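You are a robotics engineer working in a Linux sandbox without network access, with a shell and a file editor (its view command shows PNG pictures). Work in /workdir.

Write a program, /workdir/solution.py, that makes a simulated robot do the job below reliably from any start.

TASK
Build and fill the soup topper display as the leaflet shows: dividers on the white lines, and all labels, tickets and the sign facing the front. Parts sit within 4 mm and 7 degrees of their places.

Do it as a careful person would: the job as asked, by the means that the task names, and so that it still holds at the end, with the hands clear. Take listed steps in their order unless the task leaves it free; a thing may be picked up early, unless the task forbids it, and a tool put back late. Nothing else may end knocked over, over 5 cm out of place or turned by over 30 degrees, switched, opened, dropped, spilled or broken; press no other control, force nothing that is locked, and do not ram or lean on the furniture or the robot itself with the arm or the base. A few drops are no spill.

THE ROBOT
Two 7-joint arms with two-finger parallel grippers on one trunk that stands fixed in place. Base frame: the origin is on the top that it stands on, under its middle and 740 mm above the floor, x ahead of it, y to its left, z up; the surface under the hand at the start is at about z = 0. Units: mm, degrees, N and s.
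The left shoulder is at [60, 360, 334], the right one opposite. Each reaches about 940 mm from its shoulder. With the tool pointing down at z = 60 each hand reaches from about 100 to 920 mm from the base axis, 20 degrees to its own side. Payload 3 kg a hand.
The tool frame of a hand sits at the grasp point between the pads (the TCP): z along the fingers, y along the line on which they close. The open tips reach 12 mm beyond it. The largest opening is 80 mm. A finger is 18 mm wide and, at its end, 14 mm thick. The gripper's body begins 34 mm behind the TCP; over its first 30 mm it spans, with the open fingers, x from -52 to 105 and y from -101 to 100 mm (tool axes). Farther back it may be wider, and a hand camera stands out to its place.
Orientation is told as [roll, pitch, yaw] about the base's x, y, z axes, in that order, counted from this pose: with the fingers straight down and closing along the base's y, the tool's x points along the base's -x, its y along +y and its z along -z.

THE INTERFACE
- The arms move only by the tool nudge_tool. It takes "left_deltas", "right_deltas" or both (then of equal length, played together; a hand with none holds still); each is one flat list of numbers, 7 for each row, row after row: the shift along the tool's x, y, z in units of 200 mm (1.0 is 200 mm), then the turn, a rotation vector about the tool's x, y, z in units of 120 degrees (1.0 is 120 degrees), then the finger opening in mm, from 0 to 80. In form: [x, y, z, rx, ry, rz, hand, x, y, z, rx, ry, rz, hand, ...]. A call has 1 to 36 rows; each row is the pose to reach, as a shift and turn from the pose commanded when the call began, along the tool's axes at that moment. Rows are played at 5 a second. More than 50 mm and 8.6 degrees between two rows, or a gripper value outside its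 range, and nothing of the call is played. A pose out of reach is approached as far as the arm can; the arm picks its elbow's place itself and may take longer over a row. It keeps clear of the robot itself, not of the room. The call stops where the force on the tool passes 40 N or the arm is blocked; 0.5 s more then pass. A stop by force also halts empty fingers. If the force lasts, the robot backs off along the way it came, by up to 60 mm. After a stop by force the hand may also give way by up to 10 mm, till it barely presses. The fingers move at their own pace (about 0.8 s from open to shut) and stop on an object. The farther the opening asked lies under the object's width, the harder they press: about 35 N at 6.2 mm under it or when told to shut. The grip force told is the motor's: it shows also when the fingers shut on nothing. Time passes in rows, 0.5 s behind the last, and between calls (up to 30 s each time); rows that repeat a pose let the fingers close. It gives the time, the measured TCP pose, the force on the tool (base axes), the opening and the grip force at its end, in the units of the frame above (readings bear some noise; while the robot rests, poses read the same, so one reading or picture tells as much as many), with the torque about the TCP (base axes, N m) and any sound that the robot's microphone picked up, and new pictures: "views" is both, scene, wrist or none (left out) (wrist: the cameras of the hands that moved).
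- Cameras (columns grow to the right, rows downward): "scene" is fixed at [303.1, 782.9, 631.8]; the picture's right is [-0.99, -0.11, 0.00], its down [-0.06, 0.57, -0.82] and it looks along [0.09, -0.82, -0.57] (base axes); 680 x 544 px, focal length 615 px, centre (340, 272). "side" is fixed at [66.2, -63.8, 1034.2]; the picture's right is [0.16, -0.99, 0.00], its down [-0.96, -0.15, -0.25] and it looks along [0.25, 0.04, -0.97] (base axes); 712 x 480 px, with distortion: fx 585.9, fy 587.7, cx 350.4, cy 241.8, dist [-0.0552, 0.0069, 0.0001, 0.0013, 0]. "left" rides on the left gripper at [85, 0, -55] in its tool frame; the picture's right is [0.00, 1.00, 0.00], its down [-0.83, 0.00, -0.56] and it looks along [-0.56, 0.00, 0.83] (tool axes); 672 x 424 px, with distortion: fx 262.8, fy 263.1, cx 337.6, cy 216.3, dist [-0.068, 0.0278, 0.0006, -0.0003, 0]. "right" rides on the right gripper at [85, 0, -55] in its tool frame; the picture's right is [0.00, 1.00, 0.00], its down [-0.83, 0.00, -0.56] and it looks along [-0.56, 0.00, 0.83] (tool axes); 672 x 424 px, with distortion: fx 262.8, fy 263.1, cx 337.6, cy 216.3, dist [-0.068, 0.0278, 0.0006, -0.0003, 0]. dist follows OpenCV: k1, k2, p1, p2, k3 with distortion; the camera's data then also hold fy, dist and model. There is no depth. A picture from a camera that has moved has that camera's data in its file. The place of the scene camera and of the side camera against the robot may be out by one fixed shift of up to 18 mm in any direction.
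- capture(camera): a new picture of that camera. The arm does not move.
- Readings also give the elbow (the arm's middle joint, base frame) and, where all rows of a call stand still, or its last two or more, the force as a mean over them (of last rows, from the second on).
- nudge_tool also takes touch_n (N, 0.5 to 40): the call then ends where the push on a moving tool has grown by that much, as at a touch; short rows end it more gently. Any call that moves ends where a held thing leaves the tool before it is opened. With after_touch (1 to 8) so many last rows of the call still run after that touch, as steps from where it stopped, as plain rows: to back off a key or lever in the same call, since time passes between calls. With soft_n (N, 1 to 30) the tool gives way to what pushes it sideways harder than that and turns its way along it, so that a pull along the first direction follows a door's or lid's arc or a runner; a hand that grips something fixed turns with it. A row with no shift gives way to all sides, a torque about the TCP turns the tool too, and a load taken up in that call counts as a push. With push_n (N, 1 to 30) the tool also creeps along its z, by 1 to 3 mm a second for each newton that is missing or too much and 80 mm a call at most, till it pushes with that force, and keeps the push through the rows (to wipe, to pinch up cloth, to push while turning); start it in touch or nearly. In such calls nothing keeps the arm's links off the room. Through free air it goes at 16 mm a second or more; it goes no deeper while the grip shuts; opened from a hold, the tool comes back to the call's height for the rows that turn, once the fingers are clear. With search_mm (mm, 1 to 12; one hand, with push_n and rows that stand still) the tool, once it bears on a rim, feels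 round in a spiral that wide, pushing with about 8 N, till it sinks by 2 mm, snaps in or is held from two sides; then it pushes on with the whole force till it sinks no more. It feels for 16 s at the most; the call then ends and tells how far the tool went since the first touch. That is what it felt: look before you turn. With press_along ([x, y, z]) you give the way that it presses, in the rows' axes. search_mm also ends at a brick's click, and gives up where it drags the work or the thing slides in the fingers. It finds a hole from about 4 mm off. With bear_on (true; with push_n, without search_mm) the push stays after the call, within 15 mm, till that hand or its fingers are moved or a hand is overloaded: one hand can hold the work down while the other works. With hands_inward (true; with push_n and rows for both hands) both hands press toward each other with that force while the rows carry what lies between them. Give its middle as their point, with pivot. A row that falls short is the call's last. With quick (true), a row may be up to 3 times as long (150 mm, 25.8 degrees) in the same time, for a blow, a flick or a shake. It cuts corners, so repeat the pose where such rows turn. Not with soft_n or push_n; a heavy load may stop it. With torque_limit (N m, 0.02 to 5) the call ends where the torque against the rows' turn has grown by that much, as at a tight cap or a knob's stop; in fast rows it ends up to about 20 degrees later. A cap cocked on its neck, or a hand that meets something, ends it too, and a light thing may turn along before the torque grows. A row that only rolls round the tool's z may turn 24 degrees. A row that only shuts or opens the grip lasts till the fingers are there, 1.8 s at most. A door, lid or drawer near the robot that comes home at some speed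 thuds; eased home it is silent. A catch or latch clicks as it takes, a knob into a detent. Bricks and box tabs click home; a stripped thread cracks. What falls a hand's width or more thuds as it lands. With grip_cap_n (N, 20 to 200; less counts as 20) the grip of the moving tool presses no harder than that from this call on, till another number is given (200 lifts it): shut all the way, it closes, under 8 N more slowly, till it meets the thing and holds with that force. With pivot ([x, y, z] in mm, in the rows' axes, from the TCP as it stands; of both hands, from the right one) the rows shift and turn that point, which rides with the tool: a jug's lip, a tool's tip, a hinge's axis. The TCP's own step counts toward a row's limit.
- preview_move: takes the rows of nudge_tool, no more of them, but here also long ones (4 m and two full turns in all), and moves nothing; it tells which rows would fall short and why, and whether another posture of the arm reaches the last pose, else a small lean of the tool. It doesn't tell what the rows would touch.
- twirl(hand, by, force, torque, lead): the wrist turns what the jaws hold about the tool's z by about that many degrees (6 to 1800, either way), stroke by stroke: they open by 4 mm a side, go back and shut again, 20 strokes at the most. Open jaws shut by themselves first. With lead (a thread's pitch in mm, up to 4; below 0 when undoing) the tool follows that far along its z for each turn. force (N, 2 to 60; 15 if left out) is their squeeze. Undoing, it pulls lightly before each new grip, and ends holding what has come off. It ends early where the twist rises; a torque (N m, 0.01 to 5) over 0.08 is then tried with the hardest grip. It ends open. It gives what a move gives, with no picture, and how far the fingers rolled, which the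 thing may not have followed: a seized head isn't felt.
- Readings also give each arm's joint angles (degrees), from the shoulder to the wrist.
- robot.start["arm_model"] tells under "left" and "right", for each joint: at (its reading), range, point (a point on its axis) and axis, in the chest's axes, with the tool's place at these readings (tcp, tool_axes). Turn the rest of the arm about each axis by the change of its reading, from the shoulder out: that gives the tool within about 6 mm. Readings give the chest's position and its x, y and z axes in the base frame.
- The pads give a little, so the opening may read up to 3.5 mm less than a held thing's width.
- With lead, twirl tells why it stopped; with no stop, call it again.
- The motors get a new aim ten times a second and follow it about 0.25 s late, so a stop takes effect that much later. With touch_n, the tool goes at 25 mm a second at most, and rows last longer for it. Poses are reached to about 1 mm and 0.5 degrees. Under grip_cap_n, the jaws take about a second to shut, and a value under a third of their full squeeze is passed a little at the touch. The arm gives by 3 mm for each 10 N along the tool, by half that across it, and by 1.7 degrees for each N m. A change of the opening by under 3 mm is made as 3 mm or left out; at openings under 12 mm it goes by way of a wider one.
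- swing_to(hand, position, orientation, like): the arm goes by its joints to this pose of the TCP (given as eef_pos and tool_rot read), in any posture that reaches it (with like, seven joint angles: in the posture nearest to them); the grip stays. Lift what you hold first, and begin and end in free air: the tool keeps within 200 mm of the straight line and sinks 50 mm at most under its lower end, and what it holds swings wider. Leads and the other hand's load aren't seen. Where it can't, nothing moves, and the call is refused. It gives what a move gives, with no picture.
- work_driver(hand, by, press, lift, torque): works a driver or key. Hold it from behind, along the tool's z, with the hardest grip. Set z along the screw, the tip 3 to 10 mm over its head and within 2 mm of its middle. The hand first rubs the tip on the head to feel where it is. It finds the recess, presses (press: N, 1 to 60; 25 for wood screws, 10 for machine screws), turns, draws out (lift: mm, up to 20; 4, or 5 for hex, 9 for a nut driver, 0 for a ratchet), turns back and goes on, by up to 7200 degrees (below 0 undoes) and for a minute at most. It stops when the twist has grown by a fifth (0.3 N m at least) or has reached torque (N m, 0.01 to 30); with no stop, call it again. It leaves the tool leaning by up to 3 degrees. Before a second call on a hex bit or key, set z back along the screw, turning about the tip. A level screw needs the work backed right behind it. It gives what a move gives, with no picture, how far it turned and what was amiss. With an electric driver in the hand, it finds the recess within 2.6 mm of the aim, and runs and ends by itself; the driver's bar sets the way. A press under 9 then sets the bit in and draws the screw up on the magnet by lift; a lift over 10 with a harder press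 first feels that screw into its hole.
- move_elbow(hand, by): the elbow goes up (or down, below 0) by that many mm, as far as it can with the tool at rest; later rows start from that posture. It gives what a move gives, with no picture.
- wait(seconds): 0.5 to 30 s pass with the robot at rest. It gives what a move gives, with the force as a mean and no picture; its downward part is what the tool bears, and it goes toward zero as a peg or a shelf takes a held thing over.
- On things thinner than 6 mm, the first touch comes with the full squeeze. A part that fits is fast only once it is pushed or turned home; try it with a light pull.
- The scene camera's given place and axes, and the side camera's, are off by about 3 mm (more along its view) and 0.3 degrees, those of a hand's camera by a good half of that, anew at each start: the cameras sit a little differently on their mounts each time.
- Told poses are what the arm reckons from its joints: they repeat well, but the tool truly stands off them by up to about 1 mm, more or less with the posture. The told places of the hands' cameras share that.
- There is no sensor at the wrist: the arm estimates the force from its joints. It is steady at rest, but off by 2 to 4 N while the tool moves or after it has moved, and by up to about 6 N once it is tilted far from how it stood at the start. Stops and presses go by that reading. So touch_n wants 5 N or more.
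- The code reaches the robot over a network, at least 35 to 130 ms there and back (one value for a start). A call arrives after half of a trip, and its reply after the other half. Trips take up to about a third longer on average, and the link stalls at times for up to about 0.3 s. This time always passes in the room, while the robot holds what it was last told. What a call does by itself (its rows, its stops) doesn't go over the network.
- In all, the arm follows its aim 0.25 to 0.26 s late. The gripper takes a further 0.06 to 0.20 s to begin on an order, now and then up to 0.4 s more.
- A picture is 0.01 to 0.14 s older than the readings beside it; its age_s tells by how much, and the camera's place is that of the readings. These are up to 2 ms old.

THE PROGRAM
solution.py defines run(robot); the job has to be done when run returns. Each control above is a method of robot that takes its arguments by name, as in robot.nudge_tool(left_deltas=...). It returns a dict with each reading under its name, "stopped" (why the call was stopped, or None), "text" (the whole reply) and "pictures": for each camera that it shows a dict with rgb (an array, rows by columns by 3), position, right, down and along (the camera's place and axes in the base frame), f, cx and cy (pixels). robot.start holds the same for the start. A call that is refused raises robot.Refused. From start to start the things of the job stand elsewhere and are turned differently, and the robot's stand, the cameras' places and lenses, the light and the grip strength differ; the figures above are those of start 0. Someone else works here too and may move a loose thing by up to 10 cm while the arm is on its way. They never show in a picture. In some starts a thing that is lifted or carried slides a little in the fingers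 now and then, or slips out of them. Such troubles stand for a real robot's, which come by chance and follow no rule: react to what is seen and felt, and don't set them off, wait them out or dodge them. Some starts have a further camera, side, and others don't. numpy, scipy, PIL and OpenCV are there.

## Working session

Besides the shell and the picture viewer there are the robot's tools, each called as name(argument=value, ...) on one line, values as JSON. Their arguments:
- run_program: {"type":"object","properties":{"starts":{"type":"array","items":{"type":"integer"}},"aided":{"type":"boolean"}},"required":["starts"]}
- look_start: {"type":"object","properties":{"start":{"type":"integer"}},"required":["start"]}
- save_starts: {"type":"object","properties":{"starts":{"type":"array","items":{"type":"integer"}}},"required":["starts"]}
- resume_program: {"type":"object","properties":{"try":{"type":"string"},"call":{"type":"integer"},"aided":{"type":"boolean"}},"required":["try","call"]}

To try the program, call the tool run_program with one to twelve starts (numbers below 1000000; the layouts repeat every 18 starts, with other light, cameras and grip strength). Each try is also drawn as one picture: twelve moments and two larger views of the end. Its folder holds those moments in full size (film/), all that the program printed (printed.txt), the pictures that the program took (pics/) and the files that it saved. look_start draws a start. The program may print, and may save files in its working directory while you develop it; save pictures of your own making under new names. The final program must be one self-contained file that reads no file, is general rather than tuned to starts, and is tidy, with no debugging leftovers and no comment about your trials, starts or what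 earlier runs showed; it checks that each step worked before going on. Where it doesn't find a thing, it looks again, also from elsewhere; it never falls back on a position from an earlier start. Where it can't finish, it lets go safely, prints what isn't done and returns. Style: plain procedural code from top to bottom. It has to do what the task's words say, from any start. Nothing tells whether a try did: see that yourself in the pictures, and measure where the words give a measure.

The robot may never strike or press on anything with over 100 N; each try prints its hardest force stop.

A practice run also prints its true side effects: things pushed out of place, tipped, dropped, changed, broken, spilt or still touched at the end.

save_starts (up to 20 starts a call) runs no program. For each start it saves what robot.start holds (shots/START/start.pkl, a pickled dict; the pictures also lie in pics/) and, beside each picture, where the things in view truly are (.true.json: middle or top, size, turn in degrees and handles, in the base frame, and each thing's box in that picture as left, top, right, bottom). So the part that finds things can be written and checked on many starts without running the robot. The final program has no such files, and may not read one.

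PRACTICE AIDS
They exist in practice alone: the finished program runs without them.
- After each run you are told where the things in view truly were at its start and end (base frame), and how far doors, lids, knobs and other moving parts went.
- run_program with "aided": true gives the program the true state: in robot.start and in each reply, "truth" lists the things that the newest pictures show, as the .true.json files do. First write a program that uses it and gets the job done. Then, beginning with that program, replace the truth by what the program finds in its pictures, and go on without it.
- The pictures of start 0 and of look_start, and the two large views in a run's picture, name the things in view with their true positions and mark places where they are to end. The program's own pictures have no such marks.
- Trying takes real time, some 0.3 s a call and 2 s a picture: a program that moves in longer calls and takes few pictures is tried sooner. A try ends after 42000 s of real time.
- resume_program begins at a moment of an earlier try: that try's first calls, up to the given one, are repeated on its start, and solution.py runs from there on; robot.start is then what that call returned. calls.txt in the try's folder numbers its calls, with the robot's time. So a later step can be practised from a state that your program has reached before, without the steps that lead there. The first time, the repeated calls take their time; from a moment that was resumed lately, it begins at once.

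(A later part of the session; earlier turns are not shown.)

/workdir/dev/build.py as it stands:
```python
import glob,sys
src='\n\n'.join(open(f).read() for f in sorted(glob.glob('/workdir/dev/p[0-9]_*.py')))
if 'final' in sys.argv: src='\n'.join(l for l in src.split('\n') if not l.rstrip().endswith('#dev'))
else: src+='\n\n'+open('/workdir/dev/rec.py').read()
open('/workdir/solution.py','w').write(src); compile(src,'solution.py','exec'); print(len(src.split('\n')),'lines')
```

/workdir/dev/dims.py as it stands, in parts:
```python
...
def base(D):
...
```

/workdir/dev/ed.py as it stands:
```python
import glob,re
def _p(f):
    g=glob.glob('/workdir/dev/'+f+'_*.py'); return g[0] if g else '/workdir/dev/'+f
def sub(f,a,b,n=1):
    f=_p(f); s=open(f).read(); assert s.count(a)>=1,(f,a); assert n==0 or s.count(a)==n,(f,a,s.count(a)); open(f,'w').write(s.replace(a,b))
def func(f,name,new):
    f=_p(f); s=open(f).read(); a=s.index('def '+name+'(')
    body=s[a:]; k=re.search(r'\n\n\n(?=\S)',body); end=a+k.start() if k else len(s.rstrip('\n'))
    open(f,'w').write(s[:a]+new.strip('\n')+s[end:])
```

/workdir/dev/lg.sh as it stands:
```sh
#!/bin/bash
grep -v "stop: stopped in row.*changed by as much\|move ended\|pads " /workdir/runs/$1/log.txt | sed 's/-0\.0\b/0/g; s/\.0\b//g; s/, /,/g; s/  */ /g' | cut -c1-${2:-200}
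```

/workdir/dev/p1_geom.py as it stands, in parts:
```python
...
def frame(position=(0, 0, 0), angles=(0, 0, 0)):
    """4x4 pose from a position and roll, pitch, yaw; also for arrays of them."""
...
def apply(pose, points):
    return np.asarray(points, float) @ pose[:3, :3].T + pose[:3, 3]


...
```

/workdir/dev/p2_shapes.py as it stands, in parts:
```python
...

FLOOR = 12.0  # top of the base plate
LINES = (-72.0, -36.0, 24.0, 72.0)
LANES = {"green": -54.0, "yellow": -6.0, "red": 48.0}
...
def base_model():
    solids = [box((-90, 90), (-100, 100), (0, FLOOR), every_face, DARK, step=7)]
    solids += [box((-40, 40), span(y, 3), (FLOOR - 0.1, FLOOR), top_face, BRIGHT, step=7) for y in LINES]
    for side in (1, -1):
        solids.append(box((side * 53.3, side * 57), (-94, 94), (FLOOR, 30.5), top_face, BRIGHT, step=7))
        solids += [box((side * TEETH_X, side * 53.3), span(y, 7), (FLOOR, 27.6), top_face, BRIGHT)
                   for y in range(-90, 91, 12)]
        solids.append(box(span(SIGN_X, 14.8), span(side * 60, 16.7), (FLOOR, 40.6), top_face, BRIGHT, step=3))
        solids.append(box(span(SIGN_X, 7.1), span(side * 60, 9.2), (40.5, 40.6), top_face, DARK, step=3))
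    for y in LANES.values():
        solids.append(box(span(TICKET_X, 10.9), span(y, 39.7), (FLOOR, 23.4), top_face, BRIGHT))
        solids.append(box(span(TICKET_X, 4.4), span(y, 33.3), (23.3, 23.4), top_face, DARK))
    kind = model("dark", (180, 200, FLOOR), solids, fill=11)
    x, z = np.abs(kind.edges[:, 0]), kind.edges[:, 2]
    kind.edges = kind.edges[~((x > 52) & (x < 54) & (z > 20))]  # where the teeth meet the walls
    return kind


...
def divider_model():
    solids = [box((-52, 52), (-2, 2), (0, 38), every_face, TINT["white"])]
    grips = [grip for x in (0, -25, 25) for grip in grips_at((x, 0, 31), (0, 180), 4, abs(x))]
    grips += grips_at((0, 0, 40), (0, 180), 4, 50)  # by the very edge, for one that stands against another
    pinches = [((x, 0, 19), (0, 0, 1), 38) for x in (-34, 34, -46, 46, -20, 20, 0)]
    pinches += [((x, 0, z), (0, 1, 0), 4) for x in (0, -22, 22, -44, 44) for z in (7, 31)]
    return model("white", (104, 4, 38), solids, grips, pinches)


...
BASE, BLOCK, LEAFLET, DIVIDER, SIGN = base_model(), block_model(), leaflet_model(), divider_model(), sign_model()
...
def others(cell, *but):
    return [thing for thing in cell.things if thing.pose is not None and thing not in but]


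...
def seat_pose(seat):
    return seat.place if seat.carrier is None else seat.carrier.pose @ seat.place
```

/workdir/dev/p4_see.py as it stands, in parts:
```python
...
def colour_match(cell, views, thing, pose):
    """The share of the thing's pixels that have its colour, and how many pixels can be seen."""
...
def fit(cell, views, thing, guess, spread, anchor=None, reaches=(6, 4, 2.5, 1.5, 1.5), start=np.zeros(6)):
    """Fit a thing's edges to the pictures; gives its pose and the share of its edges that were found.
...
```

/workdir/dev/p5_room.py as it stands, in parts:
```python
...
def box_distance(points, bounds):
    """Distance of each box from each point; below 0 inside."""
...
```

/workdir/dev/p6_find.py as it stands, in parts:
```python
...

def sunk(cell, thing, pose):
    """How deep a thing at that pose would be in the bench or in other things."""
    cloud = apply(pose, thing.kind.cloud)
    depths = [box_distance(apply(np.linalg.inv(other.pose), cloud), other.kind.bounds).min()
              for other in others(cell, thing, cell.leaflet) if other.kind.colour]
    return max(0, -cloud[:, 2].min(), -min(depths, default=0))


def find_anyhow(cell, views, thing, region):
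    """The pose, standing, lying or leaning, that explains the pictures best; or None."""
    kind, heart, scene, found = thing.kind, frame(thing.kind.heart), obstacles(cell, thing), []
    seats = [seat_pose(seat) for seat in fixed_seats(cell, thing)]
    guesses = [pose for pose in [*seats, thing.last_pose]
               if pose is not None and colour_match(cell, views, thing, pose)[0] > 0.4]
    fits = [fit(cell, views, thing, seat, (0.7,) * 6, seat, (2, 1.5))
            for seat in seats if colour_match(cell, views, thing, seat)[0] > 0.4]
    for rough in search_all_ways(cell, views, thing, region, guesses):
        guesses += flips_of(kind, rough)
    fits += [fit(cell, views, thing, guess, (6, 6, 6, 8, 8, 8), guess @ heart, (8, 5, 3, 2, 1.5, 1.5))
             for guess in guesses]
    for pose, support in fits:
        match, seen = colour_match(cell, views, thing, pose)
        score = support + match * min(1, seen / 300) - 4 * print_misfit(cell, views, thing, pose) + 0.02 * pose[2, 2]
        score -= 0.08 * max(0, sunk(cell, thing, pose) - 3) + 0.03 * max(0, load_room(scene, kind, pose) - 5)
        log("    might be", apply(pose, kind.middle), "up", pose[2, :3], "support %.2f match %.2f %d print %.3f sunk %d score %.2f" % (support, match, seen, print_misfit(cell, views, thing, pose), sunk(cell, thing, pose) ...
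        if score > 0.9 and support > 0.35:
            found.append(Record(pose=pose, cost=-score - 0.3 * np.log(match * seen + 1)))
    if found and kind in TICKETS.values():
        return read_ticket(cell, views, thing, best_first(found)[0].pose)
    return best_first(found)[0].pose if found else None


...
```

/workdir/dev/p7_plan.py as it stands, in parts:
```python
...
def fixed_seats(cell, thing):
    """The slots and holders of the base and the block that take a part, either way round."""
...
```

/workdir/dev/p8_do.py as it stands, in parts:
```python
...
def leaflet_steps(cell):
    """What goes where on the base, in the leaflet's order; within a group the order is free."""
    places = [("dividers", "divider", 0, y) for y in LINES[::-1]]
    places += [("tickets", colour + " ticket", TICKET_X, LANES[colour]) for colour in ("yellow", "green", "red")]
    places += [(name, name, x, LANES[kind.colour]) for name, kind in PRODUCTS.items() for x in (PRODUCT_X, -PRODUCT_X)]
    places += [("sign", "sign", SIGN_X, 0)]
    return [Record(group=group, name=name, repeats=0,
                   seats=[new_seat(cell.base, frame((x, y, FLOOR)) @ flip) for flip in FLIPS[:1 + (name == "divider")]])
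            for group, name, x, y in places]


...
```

```bash
cd /workdir/dev && grep -n "def same_place" -A10 p4_see.py && grep -n "def likely_places" -A26 p4_see.py && grep -n "def colour_match" -A22 p4_see.py && grep -n "^def votes" -A34 p4_see.py && time python3 t57.py 037_85:16 037_85:66 037_85:622 037_85:673 v | cut -c1-200
```

```text
402:def same_place(kind, first, second):
403-    """Whether a thing's coloured part takes up about the same room in two poses."""
404-    first, second = [apply(pose, kind.solids[0].corners) for pose in (first, second)]
405-    return cKDTree(first).query(second)[0].max() < 8
406-
407-
408-def search_all_ways(cell, views, thing, region, guesses):
409-    """The few poses, standing, lying or leaning, in which a thing covers its colour in the pictures best."""
410-    kind, starts = thing.kind, list(guesses)
411-    turns = np.tile(np.eye(4), (500, 1, 1))
412-    turns[:, :3, :3] = Rotation.random(500, 2).as_matrix()
185:def likely_places(cell, views, thing, height, region, count, least=0.08):
186-    """Places in a region (least and most x and y) where at least that share of the pixels has the thing's colour."""
187-    xs, ys = np.arange(*region[0], 5.0), np.arange(*region[1], 5.0)
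188-    points = grid(xs, ys, (height,)).reshape(len(xs), len(ys), 3)
189-    found, seen = 0, 0
190-    for view in views:
191-        area, pixels = open_area(cell, view, thing, view.camera[:3, 3]), project(view, points)
192-        found = found + sample(evidence(view, thing.kind) * area, pixels)
193-        seen = seen + sample(area, pixels)
194-    share = cv2.GaussianBlur(np.float32(found / (seen + 0.5)), (0, 0), np.median(thing.kind.size) / 20)
195-    peaks = np.argwhere((share >= cv2.dilate(share, np.ones((7, 7)))) & (share > least))
196-    return [points[i, j] for i, j in sorted(peaks, key=lambda p: -share[p[0], p[1]])[:count]]
197-
198-
199-def hidden(eye, points, solids, pose, grow):
200-    """Which points lie behind one of the solids, as seen from the eye."""
201-    eye, rays = (eye - pose[:3, 3]) @ pose[:3, :3], (points - eye) @ pose[:3, :3]
202-    covered = np.zeros(len(points), bool)
203-    for solid in solids:
204-        normals = solid.planes[:, :3]
205-        rate = rays @ normals.T
206-        rate[np.abs(rate) < 1e-9] = 1e-9
207-        reach = (solid.planes[:, 3] + grow - normals @ eye) / rate
208-        covered |= np.where(rate < 0, reach, 0).max(1) < np.minimum(np.where(rate > 0, reach, 1).min(1), 1)
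209-    return covered
210-
211-
135:def colour_match(cell, views, thing, pose):
136-    """The share of the thing's pixels that have its colour, and how many pixels can be seen."""
137-    spots, found, seen = thing.kind.spots, 0.0, 0.0
138-    points, normals = apply(pose, spots[:, :3]), spots[:, 3:6] @ pose[:3, :3].T
139-    for view in views:
140-        pixels, area = project(view, points)[None], open_area(cell, view, thing, apply(pose, thing.kind.middle))
141-        sizes = spots[:, 6] * pixel_scale(view, points, normals) * sample(area, pixels)[0]
142-        sizes *= in_sight(cell, view, thing, points)
143-        found, seen = found + sizes @ sample(evidence(view, thing.kind), pixels)[0], seen + sizes.sum()
144-    return found / max(seen, 1.0), seen
145-
146-
147-def climb(views, images, kind, pose, anchor, steps, rounds=3):
148-    """Shift and turn a pose about the anchor's axes, in ever finer steps, to the best coverage."""
149-    moves = grid(*[(0, -step, step) if step else (0,) for step in steps])
150-    for _ in range(rounds):
151-        for _ in range(8):
152-            shifts = frame(moves[:, :3], moves[:, 3:])
153-            poses = anchor @ shifts @ np.linalg.inv(anchor) @ pose
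154-            scores = coverage(views, images, kind, poses)
155-            best = int(np.argmax(scores))
156-            pose, anchor = poses[best], anchor @ shifts[best]
157-            if best == 0:
130:def votes(cell, views, thing, place):
131-    """Images that are 1 on the thing's colour, -1 beside it, and 0 where nothing can be told."""
132-    return [(2 * evidence(view, thing.kind) - 1) * open_area(cell, view, thing, place) for view in views]
133-
134-
135-def colour_match(cell, views, thing, pose):
136-    """The share of the thing's pixels that have its colour, and how many pixels can be seen."""
137-    spots, found, seen = thing.kind.spots, 0.0, 0.0
138-    points, normals = apply(pose, spots[:, :3]), spots[:, 3:6] @ pose[:3, :3].T
139-    for view in views:
140-        pixels, area = project(view, points)[None], open_area(cell, view, thing, apply(pose, thing.kind.middle))
141-        sizes = spots[:, 6] * pixel_scale(view, points, normals) * sample(area, pixels)[0]
142-        sizes *= in_sight(cell, view, thing, points)
143-        found, seen = found + sizes @ sample(evidence(view, thing.kind), pixels)[0], seen + sizes.sum()
144-    return found / max(seen, 1.0), seen
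145-
146-
147-def climb(views, images, kind, pose, anchor, steps, rounds=3):
148-    """Shift and turn a pose about the anchor's axes, in ever finer steps, to the best coverage."""
149-    moves = grid(*[(0, -step, step) if step else (0,) for step in steps])
150-    for _ in range(rounds):
151-        for _ in range(8):
152-            shifts = frame(moves[:, :3], moves[:, 3:])
153-            poses = anchor @ shifts @ np.linalg.inv(anchor) @ pose
154-            scores = coverage(views, images, kind, poses)
155-            best = int(np.argmax(scores))
156-            pose, anchor = poses[best], anchor @ shifts[best]
157-            if best == 0:
158-                break
159-        moves = moves / 2
160-    return scores[best], pose
161-
162-
163-def best_turn(views, images, kind, pose):
164-    """The best of all turns of a thing about the vertical, each shifted to where it fits best."""
    might be [274.9, -189.9, 5.2] up [-0.1, 0.8, 0.6] support 0.02 match 0.79 2226 print 0.000 sunk 14 score -0.07 ERR [-88.1, -164.9, -41.8] -85.7 tilt 49.9/11
    might be [269.4, -185.9, 8.7] up [-0.2, -0.7, 0.6] support 0.12 match 0.69 2531 print 0.000 sunk 15 score -0.18 ERR [-93.6, -160.9, -38.3] 84.5 tilt 49.9/11
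    might be [269.4, -185.9, 8.7] up [0.2, -0.7, -0.6] support 0.12 match 0.69 2533 print 0.000 sunk 15 score -0.20 ERR [-93.6, -160.9, -38.3] 84.5 tilt 130.1/11
    might be [269.4, -185.9, 8.7] up [-0.2, 0.7, -0.6] support 0.12 match 0.69 2531 print 0.000 sunk 15 score -0.20 ERR [-93.6, -160.9, -38.3] 84.5 tilt 130.1/11
    might be [278.2, -201.0, -1.8] up [-0.1, 0.9, 0.5] support 0.02 match 0.80 2268 print 0.000 sunk 19 score -0.46 ERR [-84.8, -176.0, -48.8] -82.4 tilt 60.7/11
    might be [278.2, -201.0, -1.8] up [0.1, -0.9, 0.5] support 0.02 match 0.80 2275 print 0.000 sunk 19 score -0.46 ERR [-84.8, -176.0, -48.8] -82.3 tilt 60.7/11
    might be [278.2, -201.0, -1.8] up [-0.1, -0.9, -0.5] support 0.02 match 0.80 2271 print 0.000 sunk 19 score -0.48 ERR [-84.8, -176.0, -48.8] -82.4 tilt 119.3/11
    might be [277.9, -201.0, -1.6] up [0.1, 0.9, -0.5] support 0.02 match 0.81 2260 print 0.000 sunk 18 score -0.45 ERR [-85.1, -176.0, -48.6] -82.7 tilt 119.4/11
    might be [284.1, -161.8, 20.3] up [0.6, 0.2, 0.8] support 0.07 match 0.52 3227 print 0.000 sunk 24 score -1.14 ERR [-78.9, -136.8, -26.7] -88.6 tilt 36.0/11
    might be [285.1, -161.6, 20.6] up [-0.6, -0.2, 0.8] support 0.07 match 0.51 3401 print 0.000 sunk 24 score -1.12 ERR [-77.9, -136.6, -26.4] -88.1 tilt 37.0/11
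    might be [286.6, -160.3, 21.7] up [0.6, -0.1, -0.8] support 0.06 match 0.51 3420 print 0.000 sunk 22 score -1.03 ERR [-76.4, -135.3, -25.3] -87.4 tilt 143.3/11
    might be [284.3, -161.8, 20.3] up [-0.6, 0.2, -0.8] support 0.07 match 0.52 3273 print 0.000 sunk 24 score -1.18 ERR [-78.7, -136.8, -26.7] -88.5 tilt 143.7/11
    might be [274.0, -167.3, 10.4] up [0.3, 0.4, 0.9] support 0.05 match 0.75 2200 print 0.000 sunk 19 score -0.50 ERR [-89.0, -142.3, -36.6] -72.5 tilt 29.7/11
    might be [269.7, -167.9, 10.5] up [-0.2, -0.2, 0.9] support 0.09 match 0.66 1828 print 0.000 sunk 20 score -0.60 ERR [-93.3, -142.9, -36.5] -83.8 tilt 18.7/11
    might be [273.0, -171.6, 11.4] up [0.2, -0.4, -0.9] support 0.06 match 0.74 1860 print 0.000 sunk 19 score -0.55 ERR [-90.0, -146.6, -35.6] -69.9 tilt 152.1/11
    might be [275.5, -167.9, 11.2] up [-0.2, 0.5, -0.8] support 0.06 match 0.78 2214 print 0.000 sunk 19 score -0.53 ERR [-87.5, -142.9, -35.8] -70.1 tilt 147.2/11
    might be [274.4, -185.2, 15.0] up [0.7, -0.3, -0.6] support 0.07 match 0.60 3039 print 0.000 sunk 34 score -1.82 ERR [-88.6, -160.2, -32.0] 76.6 tilt 127.0/11
    might be [275.4, -186.2, 21.2] up [-0.8, 0.2, -0.5] support 0.06 match 0.59 2902 print 0.000 sunk 32 score -1.69 ERR [-87.6, -161.2, -25.8] 84.3 tilt 121.1/11
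    might be [274.4, -185.1, 14.9] up [0.7, 0.3, 0.6] support 0.07 match 0.60 3036 print 0.000 sunk 34 score -1.86 ERR [-88.6, -160.1, -32.1] 76.6 tilt 52.9/11
    might be [274.4, -185.1, 15.0] up [-0.7, -0.3, 0.6] support 0.07 match 0.60 3040 print 0.000 sunk 34 score -1.85 ERR [-88.6, -160.1, -32.0] 76.6 tilt 53.0/11
    might be [368.5, -29.1, 33.3] up [-0.0, 0.3, 1.0] support 0.74 match 0.85 839 print 0.000 sunk 3 score 1.60 ERR [5.5, -4.1, -13.7] 0.6 tilt 14.5/11
    might be [277.4, -181.7, 2.1] up [-0.3, 0.9, -0.2] support 0.01 match 0.86 3426 print 0.000 sunk 19 score -0.49 ERR [-85.6, -156.7, -44.9] -66.2 tilt 101.8/11
    might be [281.7, -178.8, 4.3] up [0.3, -0.9, -0.3] support 0.02 match 0.77 3668 print 0.000 sunk 18 score -0.44 ERR [-81.3, -153.8, -42.7] -62.4 tilt 105.1/11
    might be [281.7, -178.6, 4.3] up [-0.3, -0.9, 0.3] support 0.02 match 0.77 3702 print 0.000 sunk 18 score -0.42 ERR [-81.3, -153.6, -42.7] -62.4 tilt 74.9/11
    might be [277.4, -181.6, 2.1] up [0.3, 0.9, 0.2] support 0.01 match 0.86 3425 print 0.000 sunk 19 score -0.48 ERR [-85.6, -156.6, -44.9] -66.2 tilt 78.2/11
    might be [271.9, -175.1, -1.7] up [-0.3, 0.9, -0.2] support 0.01 match 0.85 3512 print 0.000 sunk 22 score -0.70 ERR [-91.1, -150.1, -48.7] -70.1 tilt 100.3/11
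    might be [271.9, -175.1, -1.7] up [0.3, -0.9, -0.2] support 0.01 match 0.85 3513 print 0.000 sunk 22 score -0.72 ERR [-91.1, -150.1, -48.7] -70.1 tilt 100.3/11
    might be [271.9, -175.1, -1.7] up [-0.3, -0.9, 0.2] support 0.01 match 0.85 3512 print 0.000 sunk 22 score -0.69 ERR [-91.1, -150.1, -48.7] -70.1 tilt 79.7/11
    might be [271.9, -175.1, -1.7] up [0.3, 0.9, 0.2] support 0.01 match 0.85 3512 print 0.000 sunk 22 score -0.69 ERR [-91.1, -150.1, -48.7] -70.1 tilt 79.7/11
    might be [282.5, -185.1, 4.6] up [0.4, 0.9, 0.1] support 0.08 match 0.72 3846 print 0.000 sunk 17 score -0.34 ERR [-80.5, -160.1, -42.4] -81.4 tilt 82.4/11
    might be [282.4, -185.1, 4.9] up [-0.3, -0.9, 0.1] support 0.08 match 0.73 3846 print 0.000 sunk 16 score -0.31 ERR [-80.6, -160.1, -42.1] -81.3 tilt 82.1/11
    might be [282.5, -185.2, 4.7] up [0.4, -0.9, -0.1] support 0.08 match 0.73 3843 print 0.000 sunk 17 score -0.38 ERR [-80.5, -160.2, -42.3] -81.4 tilt 97.5/11
    might be [282.5, -185.2, 4.6] up [-0.4, 0.9, -0.1] support 0.08 match 0.73 3843 print 0.000 sunk 17 score -0.34 ERR [-80.5, -160.2, -42.4] -81.4 tilt 97.5/11
    might be [272.7, -179.2, -0.3] up [0.3, 1.0, 0.0] support 0.00 match 0.83 3313 print 0.000 sunk 18 score -0.38 ERR [-90.3, -154.2, -47.3] -68.8 tilt 89.7/11
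    might be [272.7, -179.2, -0.3] up [-0.3, -1.0, 0.0] support 0.00 match 0.83 3313 print 0.000 sunk 18 score -0.38 ERR [-90.3, -154.2, -47.3] -68.8 tilt 89.7/11
    might be [274.6, -179.1, 2.5] up [0.4, -0.9, -0.0] support 0.00 match 0.87 3160 print 0.000 sunk 19 score -0.46 ERR [-88.4, -154.1, -44.5] -64.7 tilt 92.4/11
    might be [273.6, -179.1, 0.4] up [-0.3, 0.9, -0.0] support 0.00 match 0.84 3265 print 0.000 sunk 18 score -0.43 ERR [-89.4, -154.1, -46.6] -69.2 tilt 90.1/11
    might be [266.4, -161.2, 8.9] up [0.3, -1.0, -0.1] support 0.11 match 0.85 3218 print 0.000 sunk 19 score -0.34 ERR [-96.6, -136.2, -38.1] -64.6 tilt 94.9/11
    might be [265.8, -161.1, 8.7] up [-0.3, 1.0, -0.0] support 0.11 match 0.84 3238 print 0.000 sunk 19 score -0.36 ERR [-97.2, -136.1, -38.3] -65.8 tilt 91.9/11
    might be [265.7, -161.7, 8.1] up [0.3, 1.0, 0.1] support 0.11 match 0.84 3192 print 0.000 sunk 19 score -0.36 ERR [-97.3, -136.7, -38.9] -65.4 tilt 85.5/11
    might be [265.0, -158.4, 13.3] up [-0.3, -0.9, 0.0] support 0.13 match 0.87 3079 print 0.000 sunk 17 score -0.14 ERR [-98.0, -133.4, -33.7] -64.8 tilt 87.7/11
    might be [267.4, -199.6, -8.5] up [-0.1, 0.8, 0.5] support 0.01 match 0.80 2184 print 0.000 sunk 26 score -1.02 ERR [-101.6, -183.6, -39.5] 87.6 tilt 59.1/0
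    might be [267.7, -200.5, -8.0] up [0.1, -0.8, 0.5] support 0.01 match 0.80 2183 print 0.000 sunk 25 score -1.01 ERR [-101.3, -184.5, -39.0] 87.2 tilt 58.9/0
    might be [267.4, -199.6, -8.5] up [-0.1, -0.8, -0.5] support 0.01 match 0.80 2183 print 0.000 sunk 26 score -1.04 ERR [-101.6, -183.6, -39.5] 87.6 tilt 120.9/0
    might be [267.0, -200.3, -8.5] up [0.1, 0.9, -0.5] support 0.01 match 0.80 2177 print 0.000 sunk 25 score -0.98 ERR [-102.0, -184.3, -39.5] 87.6 tilt 120.6/0
    might be [276.8, -181.4, 1.6] up [-0.0, 0.6, 0.8] support 0.01 match 0.79 2456 print 0.000 sunk 17 score -0.35 ERR [-92.2, -165.4, -29.4] -79.4 tilt 34.5/0
    might be [276.9, -181.4, 1.6] up [0.0, -0.6, 0.8] support 0.01 match 0.79 2456 print 0.000 sunk 17 score -0.35 ERR [-92.1, -165.4, -29.4] -79.3 tilt 34.5/0
    might be [276.8, -181.4, 1.6] up [-0.0, -0.6, -0.8] support 0.01 match 0.79 2456 print 0.000 sunk 17 score -0.38 ERR [-92.2, -165.4, -29.4] -79.3 tilt 145.5/0
    might be [276.9, -181.4, 1.6] up [0.0, 0.6, -0.8] support 0.01 match 0.79 2457 print 0.000 sunk 17 score -0.38 ERR [-92.1, -165.4, -29.4] -79.2 tilt 145.5/0
    might be [291.5, -152.7, 28.1] up [-0.2, 0.2, -1.0] support 0.07 match 0.44 3782 print 0.000 sunk 9 score -0.01 ERR [-77.5, -136.7, -2.9] -86.3 tilt 163.1/0
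    might be [291.6, -152.6, 28.3] up [0.2, -0.2, -1.0] support 0.07 match 0.44 3768 print 0.000 sunk 9 score -0.00 ERR [-77.4, -136.6, -2.7] -86.2 tilt 163.3/0
    might be [291.4, -152.7, 28.2] up [-0.2, -0.2, 1.0] support 0.07 match 0.44 3777 print 0.000 sunk 9 score 0.03 ERR [-77.6, -136.7, -2.8] -86.3 tilt 16.9/0
    might be [291.5, -152.7, 28.2] up [0.2, 0.2, 1.0] support 0.07 match 0.44 3777 print 0.000 sunk 9 score 0.02 ERR [-77.5, -136.7, -2.8] -86.3 tilt 16.7/0
    might be [282.3, -179.8, 19.9] up [0.6, 0.8, -0.1] support 0.09 match 0.76 1937 print 0.000 sunk 16 score -0.24 ERR [-86.7, -163.8, -11.1] -4.2 tilt 97.6/0
    might be [282.3, -179.8, 19.9] up [-0.6, -0.8, -0.1] support 0.09 match 0.76 1936 print 0.000 sunk 16 score -0.20 ERR [-86.7, -163.8, -11.1] -4.1 tilt 97.6/0
    might be [285.0, -180.4, 22.3] up [0.6, -0.8, 0.1] support 0.11 match 0.70 2153 print 0.000 sunk 13 score -0.02 ERR [-84.0, -164.4, -8.7] -3.4 tilt 81.6/0
    might be [282.3, -180.4, 20.3] up [-0.6, 0.8, 0.1] support 0.10 match 0.76 1960 print 0.000 sunk 16 score -0.19 ERR [-86.7, -164.4, -10.7] -3.9 tilt 81.7/0
    might be [311.0, -179.6, 57.2] up [0.6, 0.1, -0.8] support 0.13 match 0.54 2707 print 0.000 sunk 0 score 0.65 ERR [-58.0, -163.6, 26.2] -51.2 tilt 139.9/0
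    might be [310.9, -179.2, 57.6] up [-0.6, -0.1, -0.8] support 0.12 match 0.54 2701 print 0.000 sunk 0 score 0.65 ERR [-58.1, -163.2, 26.6] -51.4 tilt 141.0/0
    might be [311.1, -179.5, 57.4] up [0.6, -0.1, 0.8] support 0.12 match 0.54 2728 print 0.000 sunk 0 score 0.68 ERR [-57.9, -163.5, 26.4] -51.3 tilt 39.9/0
    might be [311.0, -179.5, 57.3] up [-0.6, 0.1, 0.8] support 0.13 match 0.54 2715 print 0.000 sunk 0 score 0.68 ERR [-58.0, -163.5, 26.3] -51.3 tilt 39.8/0
    might be [274.5, -182.2, -0.1] up [-0.5, 0.9, -0.1] support 0.04 match 0.90 4225 print 0.000 sunk 29 score -1.15 ERR [-94.5, -166.2, -31.1] -61.9 tilt 95.2/0
    might be [274.5, -182.2, -0.1] up [0.5, -0.9, -0.1] support 0.04 match 0.90 4227 print 0.000 sunk 29 score -1.18 ERR [-94.5, -166.2, -31.1] -61.9 tilt 95.2/0
    might be [274.5, -182.2, -0.1] up [-0.5, -0.9, 0.1] support 0.04 match 0.90 4225 print 0.000 sunk 29 score -1.15 ERR [-94.5, -166.2, -31.1] -61.9 tilt 84.8/0
    might be [274.5, -182.2, -0.1] up [0.5, 0.9, 0.1] support 0.04 match 0.90 4227 print 0.000 sunk 29 score -1.15 ERR [-94.5, -166.2, -31.1] -61.9 tilt 84.8/0
    might be [261.4, -178.2, 21.3] up [0.8, 0.6, -0.1] support 0.07 match 0.67 4351 print 0.000 sunk 23 score -0.94 ERR [-107.6, -162.2, -9.7] -87.4 tilt 94.7/0
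    might be [263.1, -174.7, 21.1] up [-0.9, -0.5, -0.1] support 0.05 match 0.69 4304 print 0.000 sunk 25 score -1.08 ERR [-105.9, -158.7, -9.9] 89.4 tilt 95.3/0
    might be [263.1, -174.6, 20.9] up [0.9, -0.5, 0.1] support 0.05 match 0.69 4290 print 0.000 sunk 25 score -1.09 ERR [-105.9, -158.6, -10.1] 89.4 tilt 84.6/0
    might be [259.8, -182.8, 17.9] up [-0.8, 0.6, 0.1] support 0.04 match 0.63 4661 print 0.000 sunk 24 score -1.02 ERR [-109.2, -166.8, -13.1] -88.8 tilt 86.0/0
    might be [277.7, -179.8, 1.3] up [0.2, 1.0, 0.0] support 0.01 match 0.89 4280 print 0.000 sunk 12 score 0.15 ERR [-91.3, -163.8, -29.7] -61.9 tilt 88.5/0
    might be [277.3, -179.7, 2.7] up [-0.2, -1.0, 0.0] support 0.00 match 0.89 4260 print 0.000 sunk 12 score 0.11 ERR [-91.7, -163.7, -28.3] -61.6 tilt 87.8/0
    might be [277.3, -179.7, 2.7] up [0.2, -1.0, -0.0] support 0.00 match 0.89 4260 print 0.000 sunk 12 score 0.11 ERR [-91.7, -163.7, -28.3] -61.6 tilt 92.2/0
    might be [277.3, -179.7, 2.7] up [-0.2, 1.0, -0.0] support 0.00 match 0.89 4260 print 0.000 sunk 12 score 0.11 ERR [-91.7, -163.7, -28.3] -61.6 tilt 92.2/0
    might be [268.5, -173.6, 4.8] up [-0.0, 1.0, -0.2] support 0.00 match 0.91 4172 print 0.000 sunk 9 score 0.36 ERR [-100.5, -157.6, -26.2] -53.3 tilt 99.1/0
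    might be [268.5, -173.6, 4.8] up [0.0, -1.0, -0.2] support 0.00 match 0.91 4172 print 0.000 sunk 9 score 0.36 ERR [-100.5, -157.6, -26.2] -53.3 tilt 99.1/0
    might be [268.5, -173.6, 4.8] up [-0.0, -1.0, 0.2] support 0.00 match 0.91 4172 print 0.000 sunk 9 score 0.36 ERR [-100.5, -157.6, -26.2] -53.3 tilt 80.9/0
    might be [268.5, -173.6, 4.8] up [0.0, 1.0, 0.2] support 0.00 match 0.91 4172 print 0.000 sunk 9 score 0.36 ERR [-100.5, -157.6, -26.2] -53.3 tilt 80.9/0
    might be [272.9, -173.9, 8.3] up [0.2, 0.9, -0.3] support 0.00 match 0.90 4075 print 0.000 sunk 18 score -0.38 ERR [-96.1, -157.9, -22.7] -75.4 tilt 107.8/0
    might be [272.9, -173.9, 8.3] up [-0.2, -0.9, -0.3] support 0.00 match 0.90 4077 print 0.000 sunk 18 score -0.38 ERR [-96.1, -157.9, -22.7] -75.4 tilt 107.8/0
    might be [272.9, -173.8, 8.3] up [0.2, -0.9, 0.3] support 0.00 match 0.90 4080 print 0.000 sunk 18 score -0.37 ERR [-96.1, -157.8, -22.7] -75.4 tilt 72.2/0
    might be [274.1, -173.2, 7.1] up [-0.3, 0.9, 0.3] support 0.00 match 0.91 4197 print 0.000 sunk 19 score -0.38 ERR [-94.9, -157.2, -23.9] -74.6 tilt 72.8/0
['037_85:16', '037_85:66', '037_85:622', '037_85:673', 'v'] divider 0/4 37s
037_85:16 divider none; 037_85:66 divider [  5  -4 -14] 14/11 y0; 037_85:622 divider none; 037_85:673 divider none
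real	0m38.747s
user	0m38.610s
sys	0m0.225s
```

```bash
cd /workdir/dev && cp p6_find.py old/p6_before_slots.py && cp p4_see.py old/p4_before_slots.py && python3 - <<'E'
from ed import *
func('p6','sunk','''
def sunk(cell, thing, pose):
    """How deep a thing at that pose would be in the bench or in other things; in thin ones, how much of it."""
    cloud = apply(pose, thing.kind.cloud)
    depths = [-box_distance(apply(np.linalg.inv(other.pose), cloud), other.kind.bounds)
              for other in others(cell, thing, cell.leaflet) if other.kind.colour]
    return max(0, -cloud[:, 2].min(), *[max(depth.max(), 25 * np.mean(depth > 0)) for depth in depths])


def standing_poses(cell, thing):
    """Where a part may stand: in one of its seats, and a divider in any slot of the base or on any tooth."""
    poses = [seat_pose(seat) for seat in fixed_seats(cell, thing)]
    if thing.kind is DIVIDER:
        poses += [cell.base.pose @ frame((0, y, TEETH_TOP if y % 12 else FLOOR))
                  for y in range(-90, 91, 6) if y not in LINES]
    return poses
''')
sub('p6','''    seats = [seat_pose(seat) for seat in fixed_seats(cell, thing)]
    guesses = [pose for pose in [*seats, thing.last_pose]
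               if pose is not None and colour_match(cell, views, thing, pose)[0] > 0.4]
    fits = [fit(cell, views, thing, seat, (0.7,) * 6, seat, (2, 1.5))
            for seat in seats if colour_match(cell, views, thing, seat)[0] > 0.4]
''','''    guesses = [pose for pose in [*standing_poses(cell, thing), thing.last_pose]
               if pose is not None and colour_match(cell, views, thing, pose)[0] > 0.4]
    fits = [fit(cell, views, thing, pose, (0.7,) * 6, pose, (2, 1.5))
            for pose in guesses if pose is not thing.last_pose]
''')
sub('p2','FLOOR = 12.0  # top of the base plate\n','FLOOR, TEETH_TOP = 12.0, 27.6  # top of the base plate, and of the teeth between its slots\n')
sub('p2','(FLOOR, 27.6), top_face','(FLOOR, TEETH_TOP), top_face')
E
python3 build.py >/dev/null; time python3 t57.py 037_85:16 037_85:66 037_85:622 037_85:673 v | grep -v "score -\|score 0\.[0-7]" | cut -c1-200
```

```text
    might be [368.1, -25.1, 48.1] up [-0.0, 0.0, 1.0] support 0.41 match 0.77 1218 print 0.000 sunk 3 score 1.15 ERR [5.1, -0.1, 1.1] 0.2 tilt 3.0/11
    might be [363.6, -28.9, 47.5] up [-0.0, -0.0, 1.0] support 0.71 match 0.78 1215 print 0.000 sunk 6 score 1.25 ERR [0.6, -3.9, 0.5] 0.0 tilt 1.8/11
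    might be [363.7, -26.1, 47.6] up [-0.0, 0.2, 1.0] support 0.85 match 0.77 1359 print 0.000 sunk 2 score 1.64 ERR [0.7, -1.1, 0.6] 0.1 tilt 9.0/11
    might be [363.0, -35.0, 49.4] up [-0.0, -0.3, 0.9] support 0.55 match 0.73 2894 print 0.000 sunk 0 score 1.31 ERR [-0.0, -10.0, 2.4] 0.4 tilt 19.2/11
    might be [363.0, -25.6, 48.1] up [-0.0, 0.2, 1.0] support 0.74 match 0.81 2407 print 0.000 sunk 1 score 1.57 ERR [-0.0, -0.6, 1.1] 0.3 tilt 10.5/11
    might be [368.5, -29.1, 33.3] up [-0.0, 0.3, 1.0] support 0.74 match 0.85 839 print 0.000 sunk 6 score 1.33 ERR [5.5, -4.1, -13.7] 0.6 tilt 14.5/11
    might be [369.0, -16.1, 31.6] up [0.0, 0.0, 1.0] support 0.92 match 0.69 1504 print 0.000 sunk 0 score 1.63 ERR [0.0, -0.1, 0.6] 0.0 tilt 0.2/0
    might be [369.2, -11.3, 32.5] up [0.0, 0.3, 1.0] support 0.67 match 0.39 2928 print 0.000 sunk 2 score 1.08 ERR [0.2, 4.7, 1.5] 0.2 tilt 16.0/0
    might be [367.6, -22.5, 45.8] up [-0.0, 0.0, 1.0] support 0.30 match 0.49 2508 print 0.000 sunk 1 score 0.81 ERR [-1.4, -6.5, 14.8] -0.4 tilt 0.6/0
    might be [368.5, -16.0, 31.3] up [0.0, -0.0, 1.0] support 0.73 match 0.79 2302 print 0.000 sunk 0 score 1.53 ERR [-0.5, 0.0, 0.3] -0.1 tilt 0.3/0
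    might be [369.1, -23.3, 39.9] up [0.0, 0.1, 1.0] support 0.52 match 0.67 1628 print 0.000 sunk 2 score 1.22 ERR [0.1, -7.3, 8.9] -0.0 tilt 5.6/0
    might be [368.4, -18.0, 31.7] up [0.0, -0.1, 1.0] support 0.76 match 0.82 2178 print 0.000 sunk 3 score 1.60 ERR [-0.6, -2.0, 0.7] -0.1 tilt 6.4/0
['037_85:16', '037_85:66', '037_85:622', '037_85:673', 'v'] divider 4/4 45s

real	0m46.935s
user	0m46.487s
sys	0m0.462s
```

```bash
cd /workdir/dev && python3 - <<'E'
from ed import *
sub('p2','''for x in (0, -22, 22, -44, 44) for z in (7, 31)]
''','''for x in (0, -22, 22, -44, 44) for z in (7, 31)]
    pinches += [((0, 0, z), (0, 1, 0), 4) for z in (-2, 40)]
''')
sub('p8','for y in LINES[::-1]]','for y in LINES]')
E
python3 build.py >/dev/null; cat par.sh; (python3 t57.py divider 0 & python3 t57.py divider 1 ; wait) | cut -c1-300; cd .. && python3 dev/mkres.py 033_start85 '[seat(t,0,y) for t,y in zip(D,(72,24,-36,-45))]; lose(D[3])'
```

```text
#!/bin/bash
# par.sh script "args1" "args2" ... : two at a time
s=$1; shift; printf '%s\n' "$@" | OMP_NUM_THREADS=1 N=0 xargs -P2 -I{} sh -c "python3 $s {}"
['divider', '0'] divider 19/19 214s

['divider', '1'] divider 24/24 263s

{}
```

resume_program(try="033_start85", call=107, aided=true)

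```text
start 85: the program ran to its end; ended at 751 s after 370 calls; force stops 0; side effects: none; picture: runs/038_start85/film.png
truly, at the start (base frame, mm): lane divider middle [315.0, 336.0, 29.0], turned -81.0 degrees; lane divider middle [321.0, 294.0, 29.0], turned -81.0 degrees; lane divider middle [327.0, 253.0, 29.0], turned -81.0 degrees; lane divider middle [334.0, 211.0, 29.0], turned -81.0 degrees; header sign middle [424.0, 289.0, 83.0], turned -81.0 degrees; herb salt carton middle [167.0, -133.0, 31.0], turned -88.0 degrees; herb salt carton middle [336.0, -330.0, 31.0], turned 93.0 degrees; green price ticket middle [227.0, 259.0, 30.0], turned -81.0 degrees; crouton carton middle [247.0, -138.0, 46.0], turned 22.0 degrees; crouton carton middle [553.0, -286.0, 46.0], turned -26.0 degrees; yellow price ticket middle [218.0, 321.0, 30.0], turned -81.0 degrees; chili oil bottle middle [291.0, -217.0, 53.0], turned 58.0 degrees; chili oil bottle middle [374.0, -218.0, 53.0], turned 111.0 degrees; red price ticket middle [237.0, 196.0, 30.0], turned -81.0 degrees; leaflet middle [612.0, 20.0, 133.0], turned -95.0 degrees; parts block middle [324.0, 274.0, 18.0], turned -81.0 degrees
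truly, at the end (base frame, mm): lane divider middle [368.0, -64.0, 31.0], turned -90.0 degrees; lane divider middle [367.0, -28.0, 31.0], turned -90.0 degrees; lane divider middle [367.0, 32.0, 31.0], turned -90.0 degrees; lane divider middle [367.0, 80.0, 31.0], turned -90.0 degrees; header sign middle [443.0, 8.0, 85.0], turned -90.0 degrees; herb salt carton middle [347.0, -46.0, 43.0], turned -90.0 degrees; green price ticket middle [289.0, -46.0, 32.0], turned -90.0 degrees; crouton carton middle [389.0, 3.0, 58.0], turned -90.0 degrees; crouton carton middle [347.0, 1.0, 58.0], turned -90.0 degrees; yellow price ticket middle [289.0, 2.0, 32.0], turned -90.0 degrees; chili oil bottle middle [346.0, 55.0, 65.0], turned -89.0 degrees; chili oil bottle middle [390.0, 56.0, 65.0], turned -91.0 degrees; red price ticket middle [289.0, 56.0, 32.0], turned -90.0 degrees
```

```bash
cd /workdir && cat dev/ev.sh; bash dev/ev.sh 038 2>&1 | cut -c1-200 | head -30; grep -n "STEP\|refound\|SETBACK\|Not done\|STAND\|DRAG" runs/038_start85/printed.txt | cut -c1-170; grep "herb carton" runs/038_start85/printed.txt | tail -4 | cut -c1-170
```

```text
#!/bin/bash
# events of a run
/workdir/dev/lg.sh $1 400 | grep "SLIP\|PASS\|SWUNG\|Not done\|SLID\|refound\|SETBACK\|STAND\|not there\|aside\|put away\|AGAIN\|stop:.*\(limit\|block\|left the\)\|DRAG\|dragged\|searched\|Error\|REFUSED" | grep -v "left the fingers" | sed 's/stop: stopped in row/stop/; s/(the readings.*//; s/ the force on the tool passed its limit//' | uniq -f1 | cut -c1-${2:-130}
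grep: /workdir/runs/038/log.txt: No such file or directory
```

```bash
cd /workdir && bash dev/ev.sh 038_start85 2>&1 | cut -c1-200 | head -30; grep -n "STEP" runs/038_start85/log.txt | cut -c1-70 | tr '\n' ';'; grep "herb carton" runs/038_start85/log.txt | tail -5 | cut -c1-170
```

```text
[16] refound divider [363.5,-26.6,46.8] up [0,0.1,1] base ERR [0.5,-1.6,-0.2] -1.6 tilt 3.7/11
[28] held divider 1 ERR [-1.1,-0.7,5.9] 0.1 tilt 0.2/9 SLID [2,6,-9]
[30] held divider 2 ERR [-1.1,-0.4,5.5] 0.1 tilt 0.2/9 SLID [2,6,-9]
[48] SLIDE right [328.8,253,25,0,0,8.8] [373,224.1,25,0,0,20.8]
[87] searched: [0,-0.9,0.3] [-1.3,1,3]
[155] SLIDE right [369.6,228.7,25,0,0,20.9] [327.3,256.7,25,0,0,8.8]
[322] held chili bottle 1 ERR [-0.3,-0.5,5.5] 0.9 tilt 0.4/0 SLID [0,6,-1]
[324] held chili bottle 2 ERR [0.4,-0.3,5.7] 0.8 tilt 0.4/0 SLID [0,6,-1]
29:[16] STEP divider [0.0, -72.0] 185.8 ;55:[63] STEP yellow ticket [-79.0, -6.0] 266.6 ;85:[97] STEP green ticket [-79.0, -54.0] 310.7 ;102:[123] STEP red ticket [-79.0, 48.0] 349.1 ;132:[169] STEP herb carton [21.5, -54.0] 413.4 ;149:[197] STEP herb carton [-21.5, -54.0] 457.2 ;164:[222] STEP crouton carton [21.5, -6.0] 499.1 ;180:[248] STEP crouton carton [-21.5, -6.0] 544.9 ;201:[278] STEP chili bottle [21.5, 48.0] 592.5 ;223:[309] STEP chili bottle [-21.5, 48.0] 647.9 ;245:[341] STEP sign [75.0, 0.0] 698.7 ;[197] STEP herb carton [-21.5, -54.0] 457.2 
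[197]   try herb carton left [336.1, -329.8, 54.0, 0.0, 0.0, -176.6] [346.9, -46.3, 65.2, -0.1, -0.1, -0.0] width 28 cost 25.5 room 3.0
[203]     herb carton [335.5, -329.7, -0.0] -176.7 support 0.99 match 0.97 5317 ERR [-0.5, 0.3, -0.0] 0.3 tilt 0.0/0
[211]     held herb carton 1 ERR [-0.2, 0.3, -0.6] -0.1 tilt 0.2/0
[216]     herb carton [347.2, -45.1, 10.9] 0.4 support 0.87 match 0.93 2131 ERR [0.1, 0.6, -1.1] 0.4 tilt 0.6/0
```

```bash
cd /workdir && cat dev/exp_drop.py | cut -c1-220; cat dev/dall.sh; python3 dev/build.py >/dev/null; time bash dev/dall.sh 2>&1 | cut -c1-160 | tail -22
```

```text
# experiment: lets go of things in mid-air on purpose, to practise the recovery
P_DROP=0.3; SEED=2
_grasp=grasp; _new_cell=new_cell; _st={}
def grasp(cell,hand,thing,grip,pose):
    ok=_grasp(cell,hand,thing,grip,pose)
    g=_st['rng']; _st['fuse']=g.uniform(15,420) if ok and not hasattr(thing,'dropped') and g.random()<P_DROP else np.inf
    return ok
class _Dropper:
    def __init__(s,r,cell): s._r=r; s._c=cell
    def __getattr__(s,n): return getattr(s._r,n)
    def nudge_tool(s,**kw):
        h='left' if 'left_deltas' in kw else 'right'; t=held_by(s._c,h)
        if t is not None and len(kw)==1 and _st['fuse']<np.inf:
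            rows=np.reshape(kw[h+'_deltas'],(-1,7)).copy(); d=np.cumsum(np.linalg.norm(np.diff(np.r_[np.zeros((1,3)),rows[:,:3]*200],axis=0),axis=1))
            if d[-1]>_st['fuse']:
                k=int(np.argmax(d>_st['fuse'])); rows[k:,6]=min(80,t.grip.width+14); rows=rows[:k+3]; kw={h+'_deltas':rows.ravel().tolist()}; t.dropped=1; _st['fuse']=np.inf
            else: _st['fuse']-=d[-1]
        return s._r.nudge_tool(**kw)
def new_cell(robot):
    cell=_new_cell(robot); cell.robot=_Dropper(robot,cell); _st['fuse']=np.inf
    _st['rng']=np.random.default_rng([SEED,int(robot.start['pictures']['left']['rgb'].sum())]); return cell
#!/bin/bash
cd /workdir/dev; export OMP_NUM_THREADS=1
python3 dry.py 0 1 2 3 4 5 6 7 8 > /tmp/da.txt 2>&1 & python3 dry.py 9 10 11 12 13 14 15 16 17 > /tmp/db.txt 2>&1; wait
cat /tmp/da.txt /tmp/db.txt | grep -v "no truth" | sed 's/there is no clear way for the/noway/g; s#/0\b##g' | cut -c1-300
0 Rdiv Rdiv Rdiv Ldiv Ryel Rgre Rred Rher Rher Lcro Lcro Lchi Rchi Rsig 19s
1 Rdiv/10 Rdiv/10 Rdiv Rdiv/10 SLIDEr[20, 0] Ryel Rgre/10 Rred Rher Rcro>aside Rher/10 Rcro Rcro Rchi Rchi/10 Rsig 24s
2 Rcro>aside Rdiv Rdiv Rdiv Rdiv SLIDEr[20, -15] Ryel Rgre Rred Rher Lher Lcro Lcro Rchi Rchi/30 Lsig 28s
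3 Rdiv Rdiv Rdiv Rdiv/10 SLIDEr[90, 0]/11 Lcro>aside Ryel Rgre Rred SLIDEr[-90, 0]/11 Rher Rher/30 Rcro Rcro Rchi Rchi Rsig 21s
4 Rdiv Rdiv Rdiv Rdiv/10 SLIDEr[60, 0]/11 Ryel/-10 Rgre Rchi>aside Rred SLIDEr[-60, 0]/11 Rher Rher Rcro Lcro Lchi Lchi Lsig 25s
5 Rdiv Rdiv Rdiv Rdiv Ryel Rgre/20 Rred Lher Lchi>aside Lher Lcro Rcro/10 Rchi Lchi/10 Lsig 23s
6 Rdiv/10 Rdiv/10 Rdiv Rdiv Ryel Rgre Rred Rher Rchi>aside Rher/30 Rcro Lcro/10 Rchi Rchi/20 Rsig 37s
7 Rdiv Rdiv Rdiv Rdiv Ryel Rcro>aside Rgre/10 Rred Rher Lher Lcro Lcro Lchi Lchi/20 Lsig 17s
8 Rdiv Rdiv Rdiv Rdiv/20 SLIDEr[40, 0] Ryel Rgre/10 Rred SLIDEr[-40, 0] Rher Rher Rcro Lcro Lchi Lchi Lsig 17s
9 Rdiv Rdiv Rdiv Ldiv/10 Ryel Rgre Rred Rher Rher Rcro Rcro Rchi Lchi Lsig 17s
10 Rdiv Rdiv Rdiv Rdiv SLIDEr[20, -15]/12 Ryel Rgre/10 Rred Rher Rher/20 Rcro Rcro/20 Rchi Lchi/10 Lsig 20s
11 Rcro>aside Rdiv Rdiv Rdiv Rdiv SLIDEr[30, -30]/11 Ryel Rgre/10 Rred SLIDEr[-30, 30]/11 Rher Lher Lcro Rcro Rchi Rchi/10 Rsig 31s
12 Rdiv Rdiv Rdiv Rdiv/10 Ryel Rgre Rred Rher Rher Rcro Lcro Rchi Rchi/10 Rsig 19s
13 Rdiv Rdiv Rdiv Rdiv SLIDEr[40, -30]/11 Ryel/10 Rgre/10 Rred SLIDEr[-40, 29]/11 Lher Lher Lcro Rcro Lchi Lchi/10 Lsig 19s
14 Rdiv Rdiv Rdiv Rdiv/10 SLIDEr[110, 0] Ryel/-10 Rgre Rred SLIDEr[-110, 0] Rher Rchi>aside Lher Lcro Rcro Rchi Lchi Lsig 27s
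   (out of reach left [202 -96 182] (14, [124, 6, -49, 137, -8, 44, 119]) )
15 Rdiv/10 Rdiv Rdiv Rdiv/20 SLIDEr[100, 14]/11 Ryel/10 Lcro>aside/30 Rgre/10 Rred SLIDEr[-100, -14]/12 Rher Lher Lcro Lcro SETBACK(noway left hand) SETBACK(now
16 Rdiv Rdiv Rdiv Rdiv Ryel Rgre/10 Rred Lher Lher Lcro Rcro Rchi Lchi Lsig 14s
17 Rdiv Rdiv Rdiv Rdiv/10 SLIDEr[60, -29] Rchi>aside Ryel Rgre/10 Rred SLIDEr[-59, 29] Rher Lher Lcro Rcro/20 Rchi Rchi/10 Rsig 19s
real	3m50.729s
user	6m58.439s
sys	0m0.745s
```

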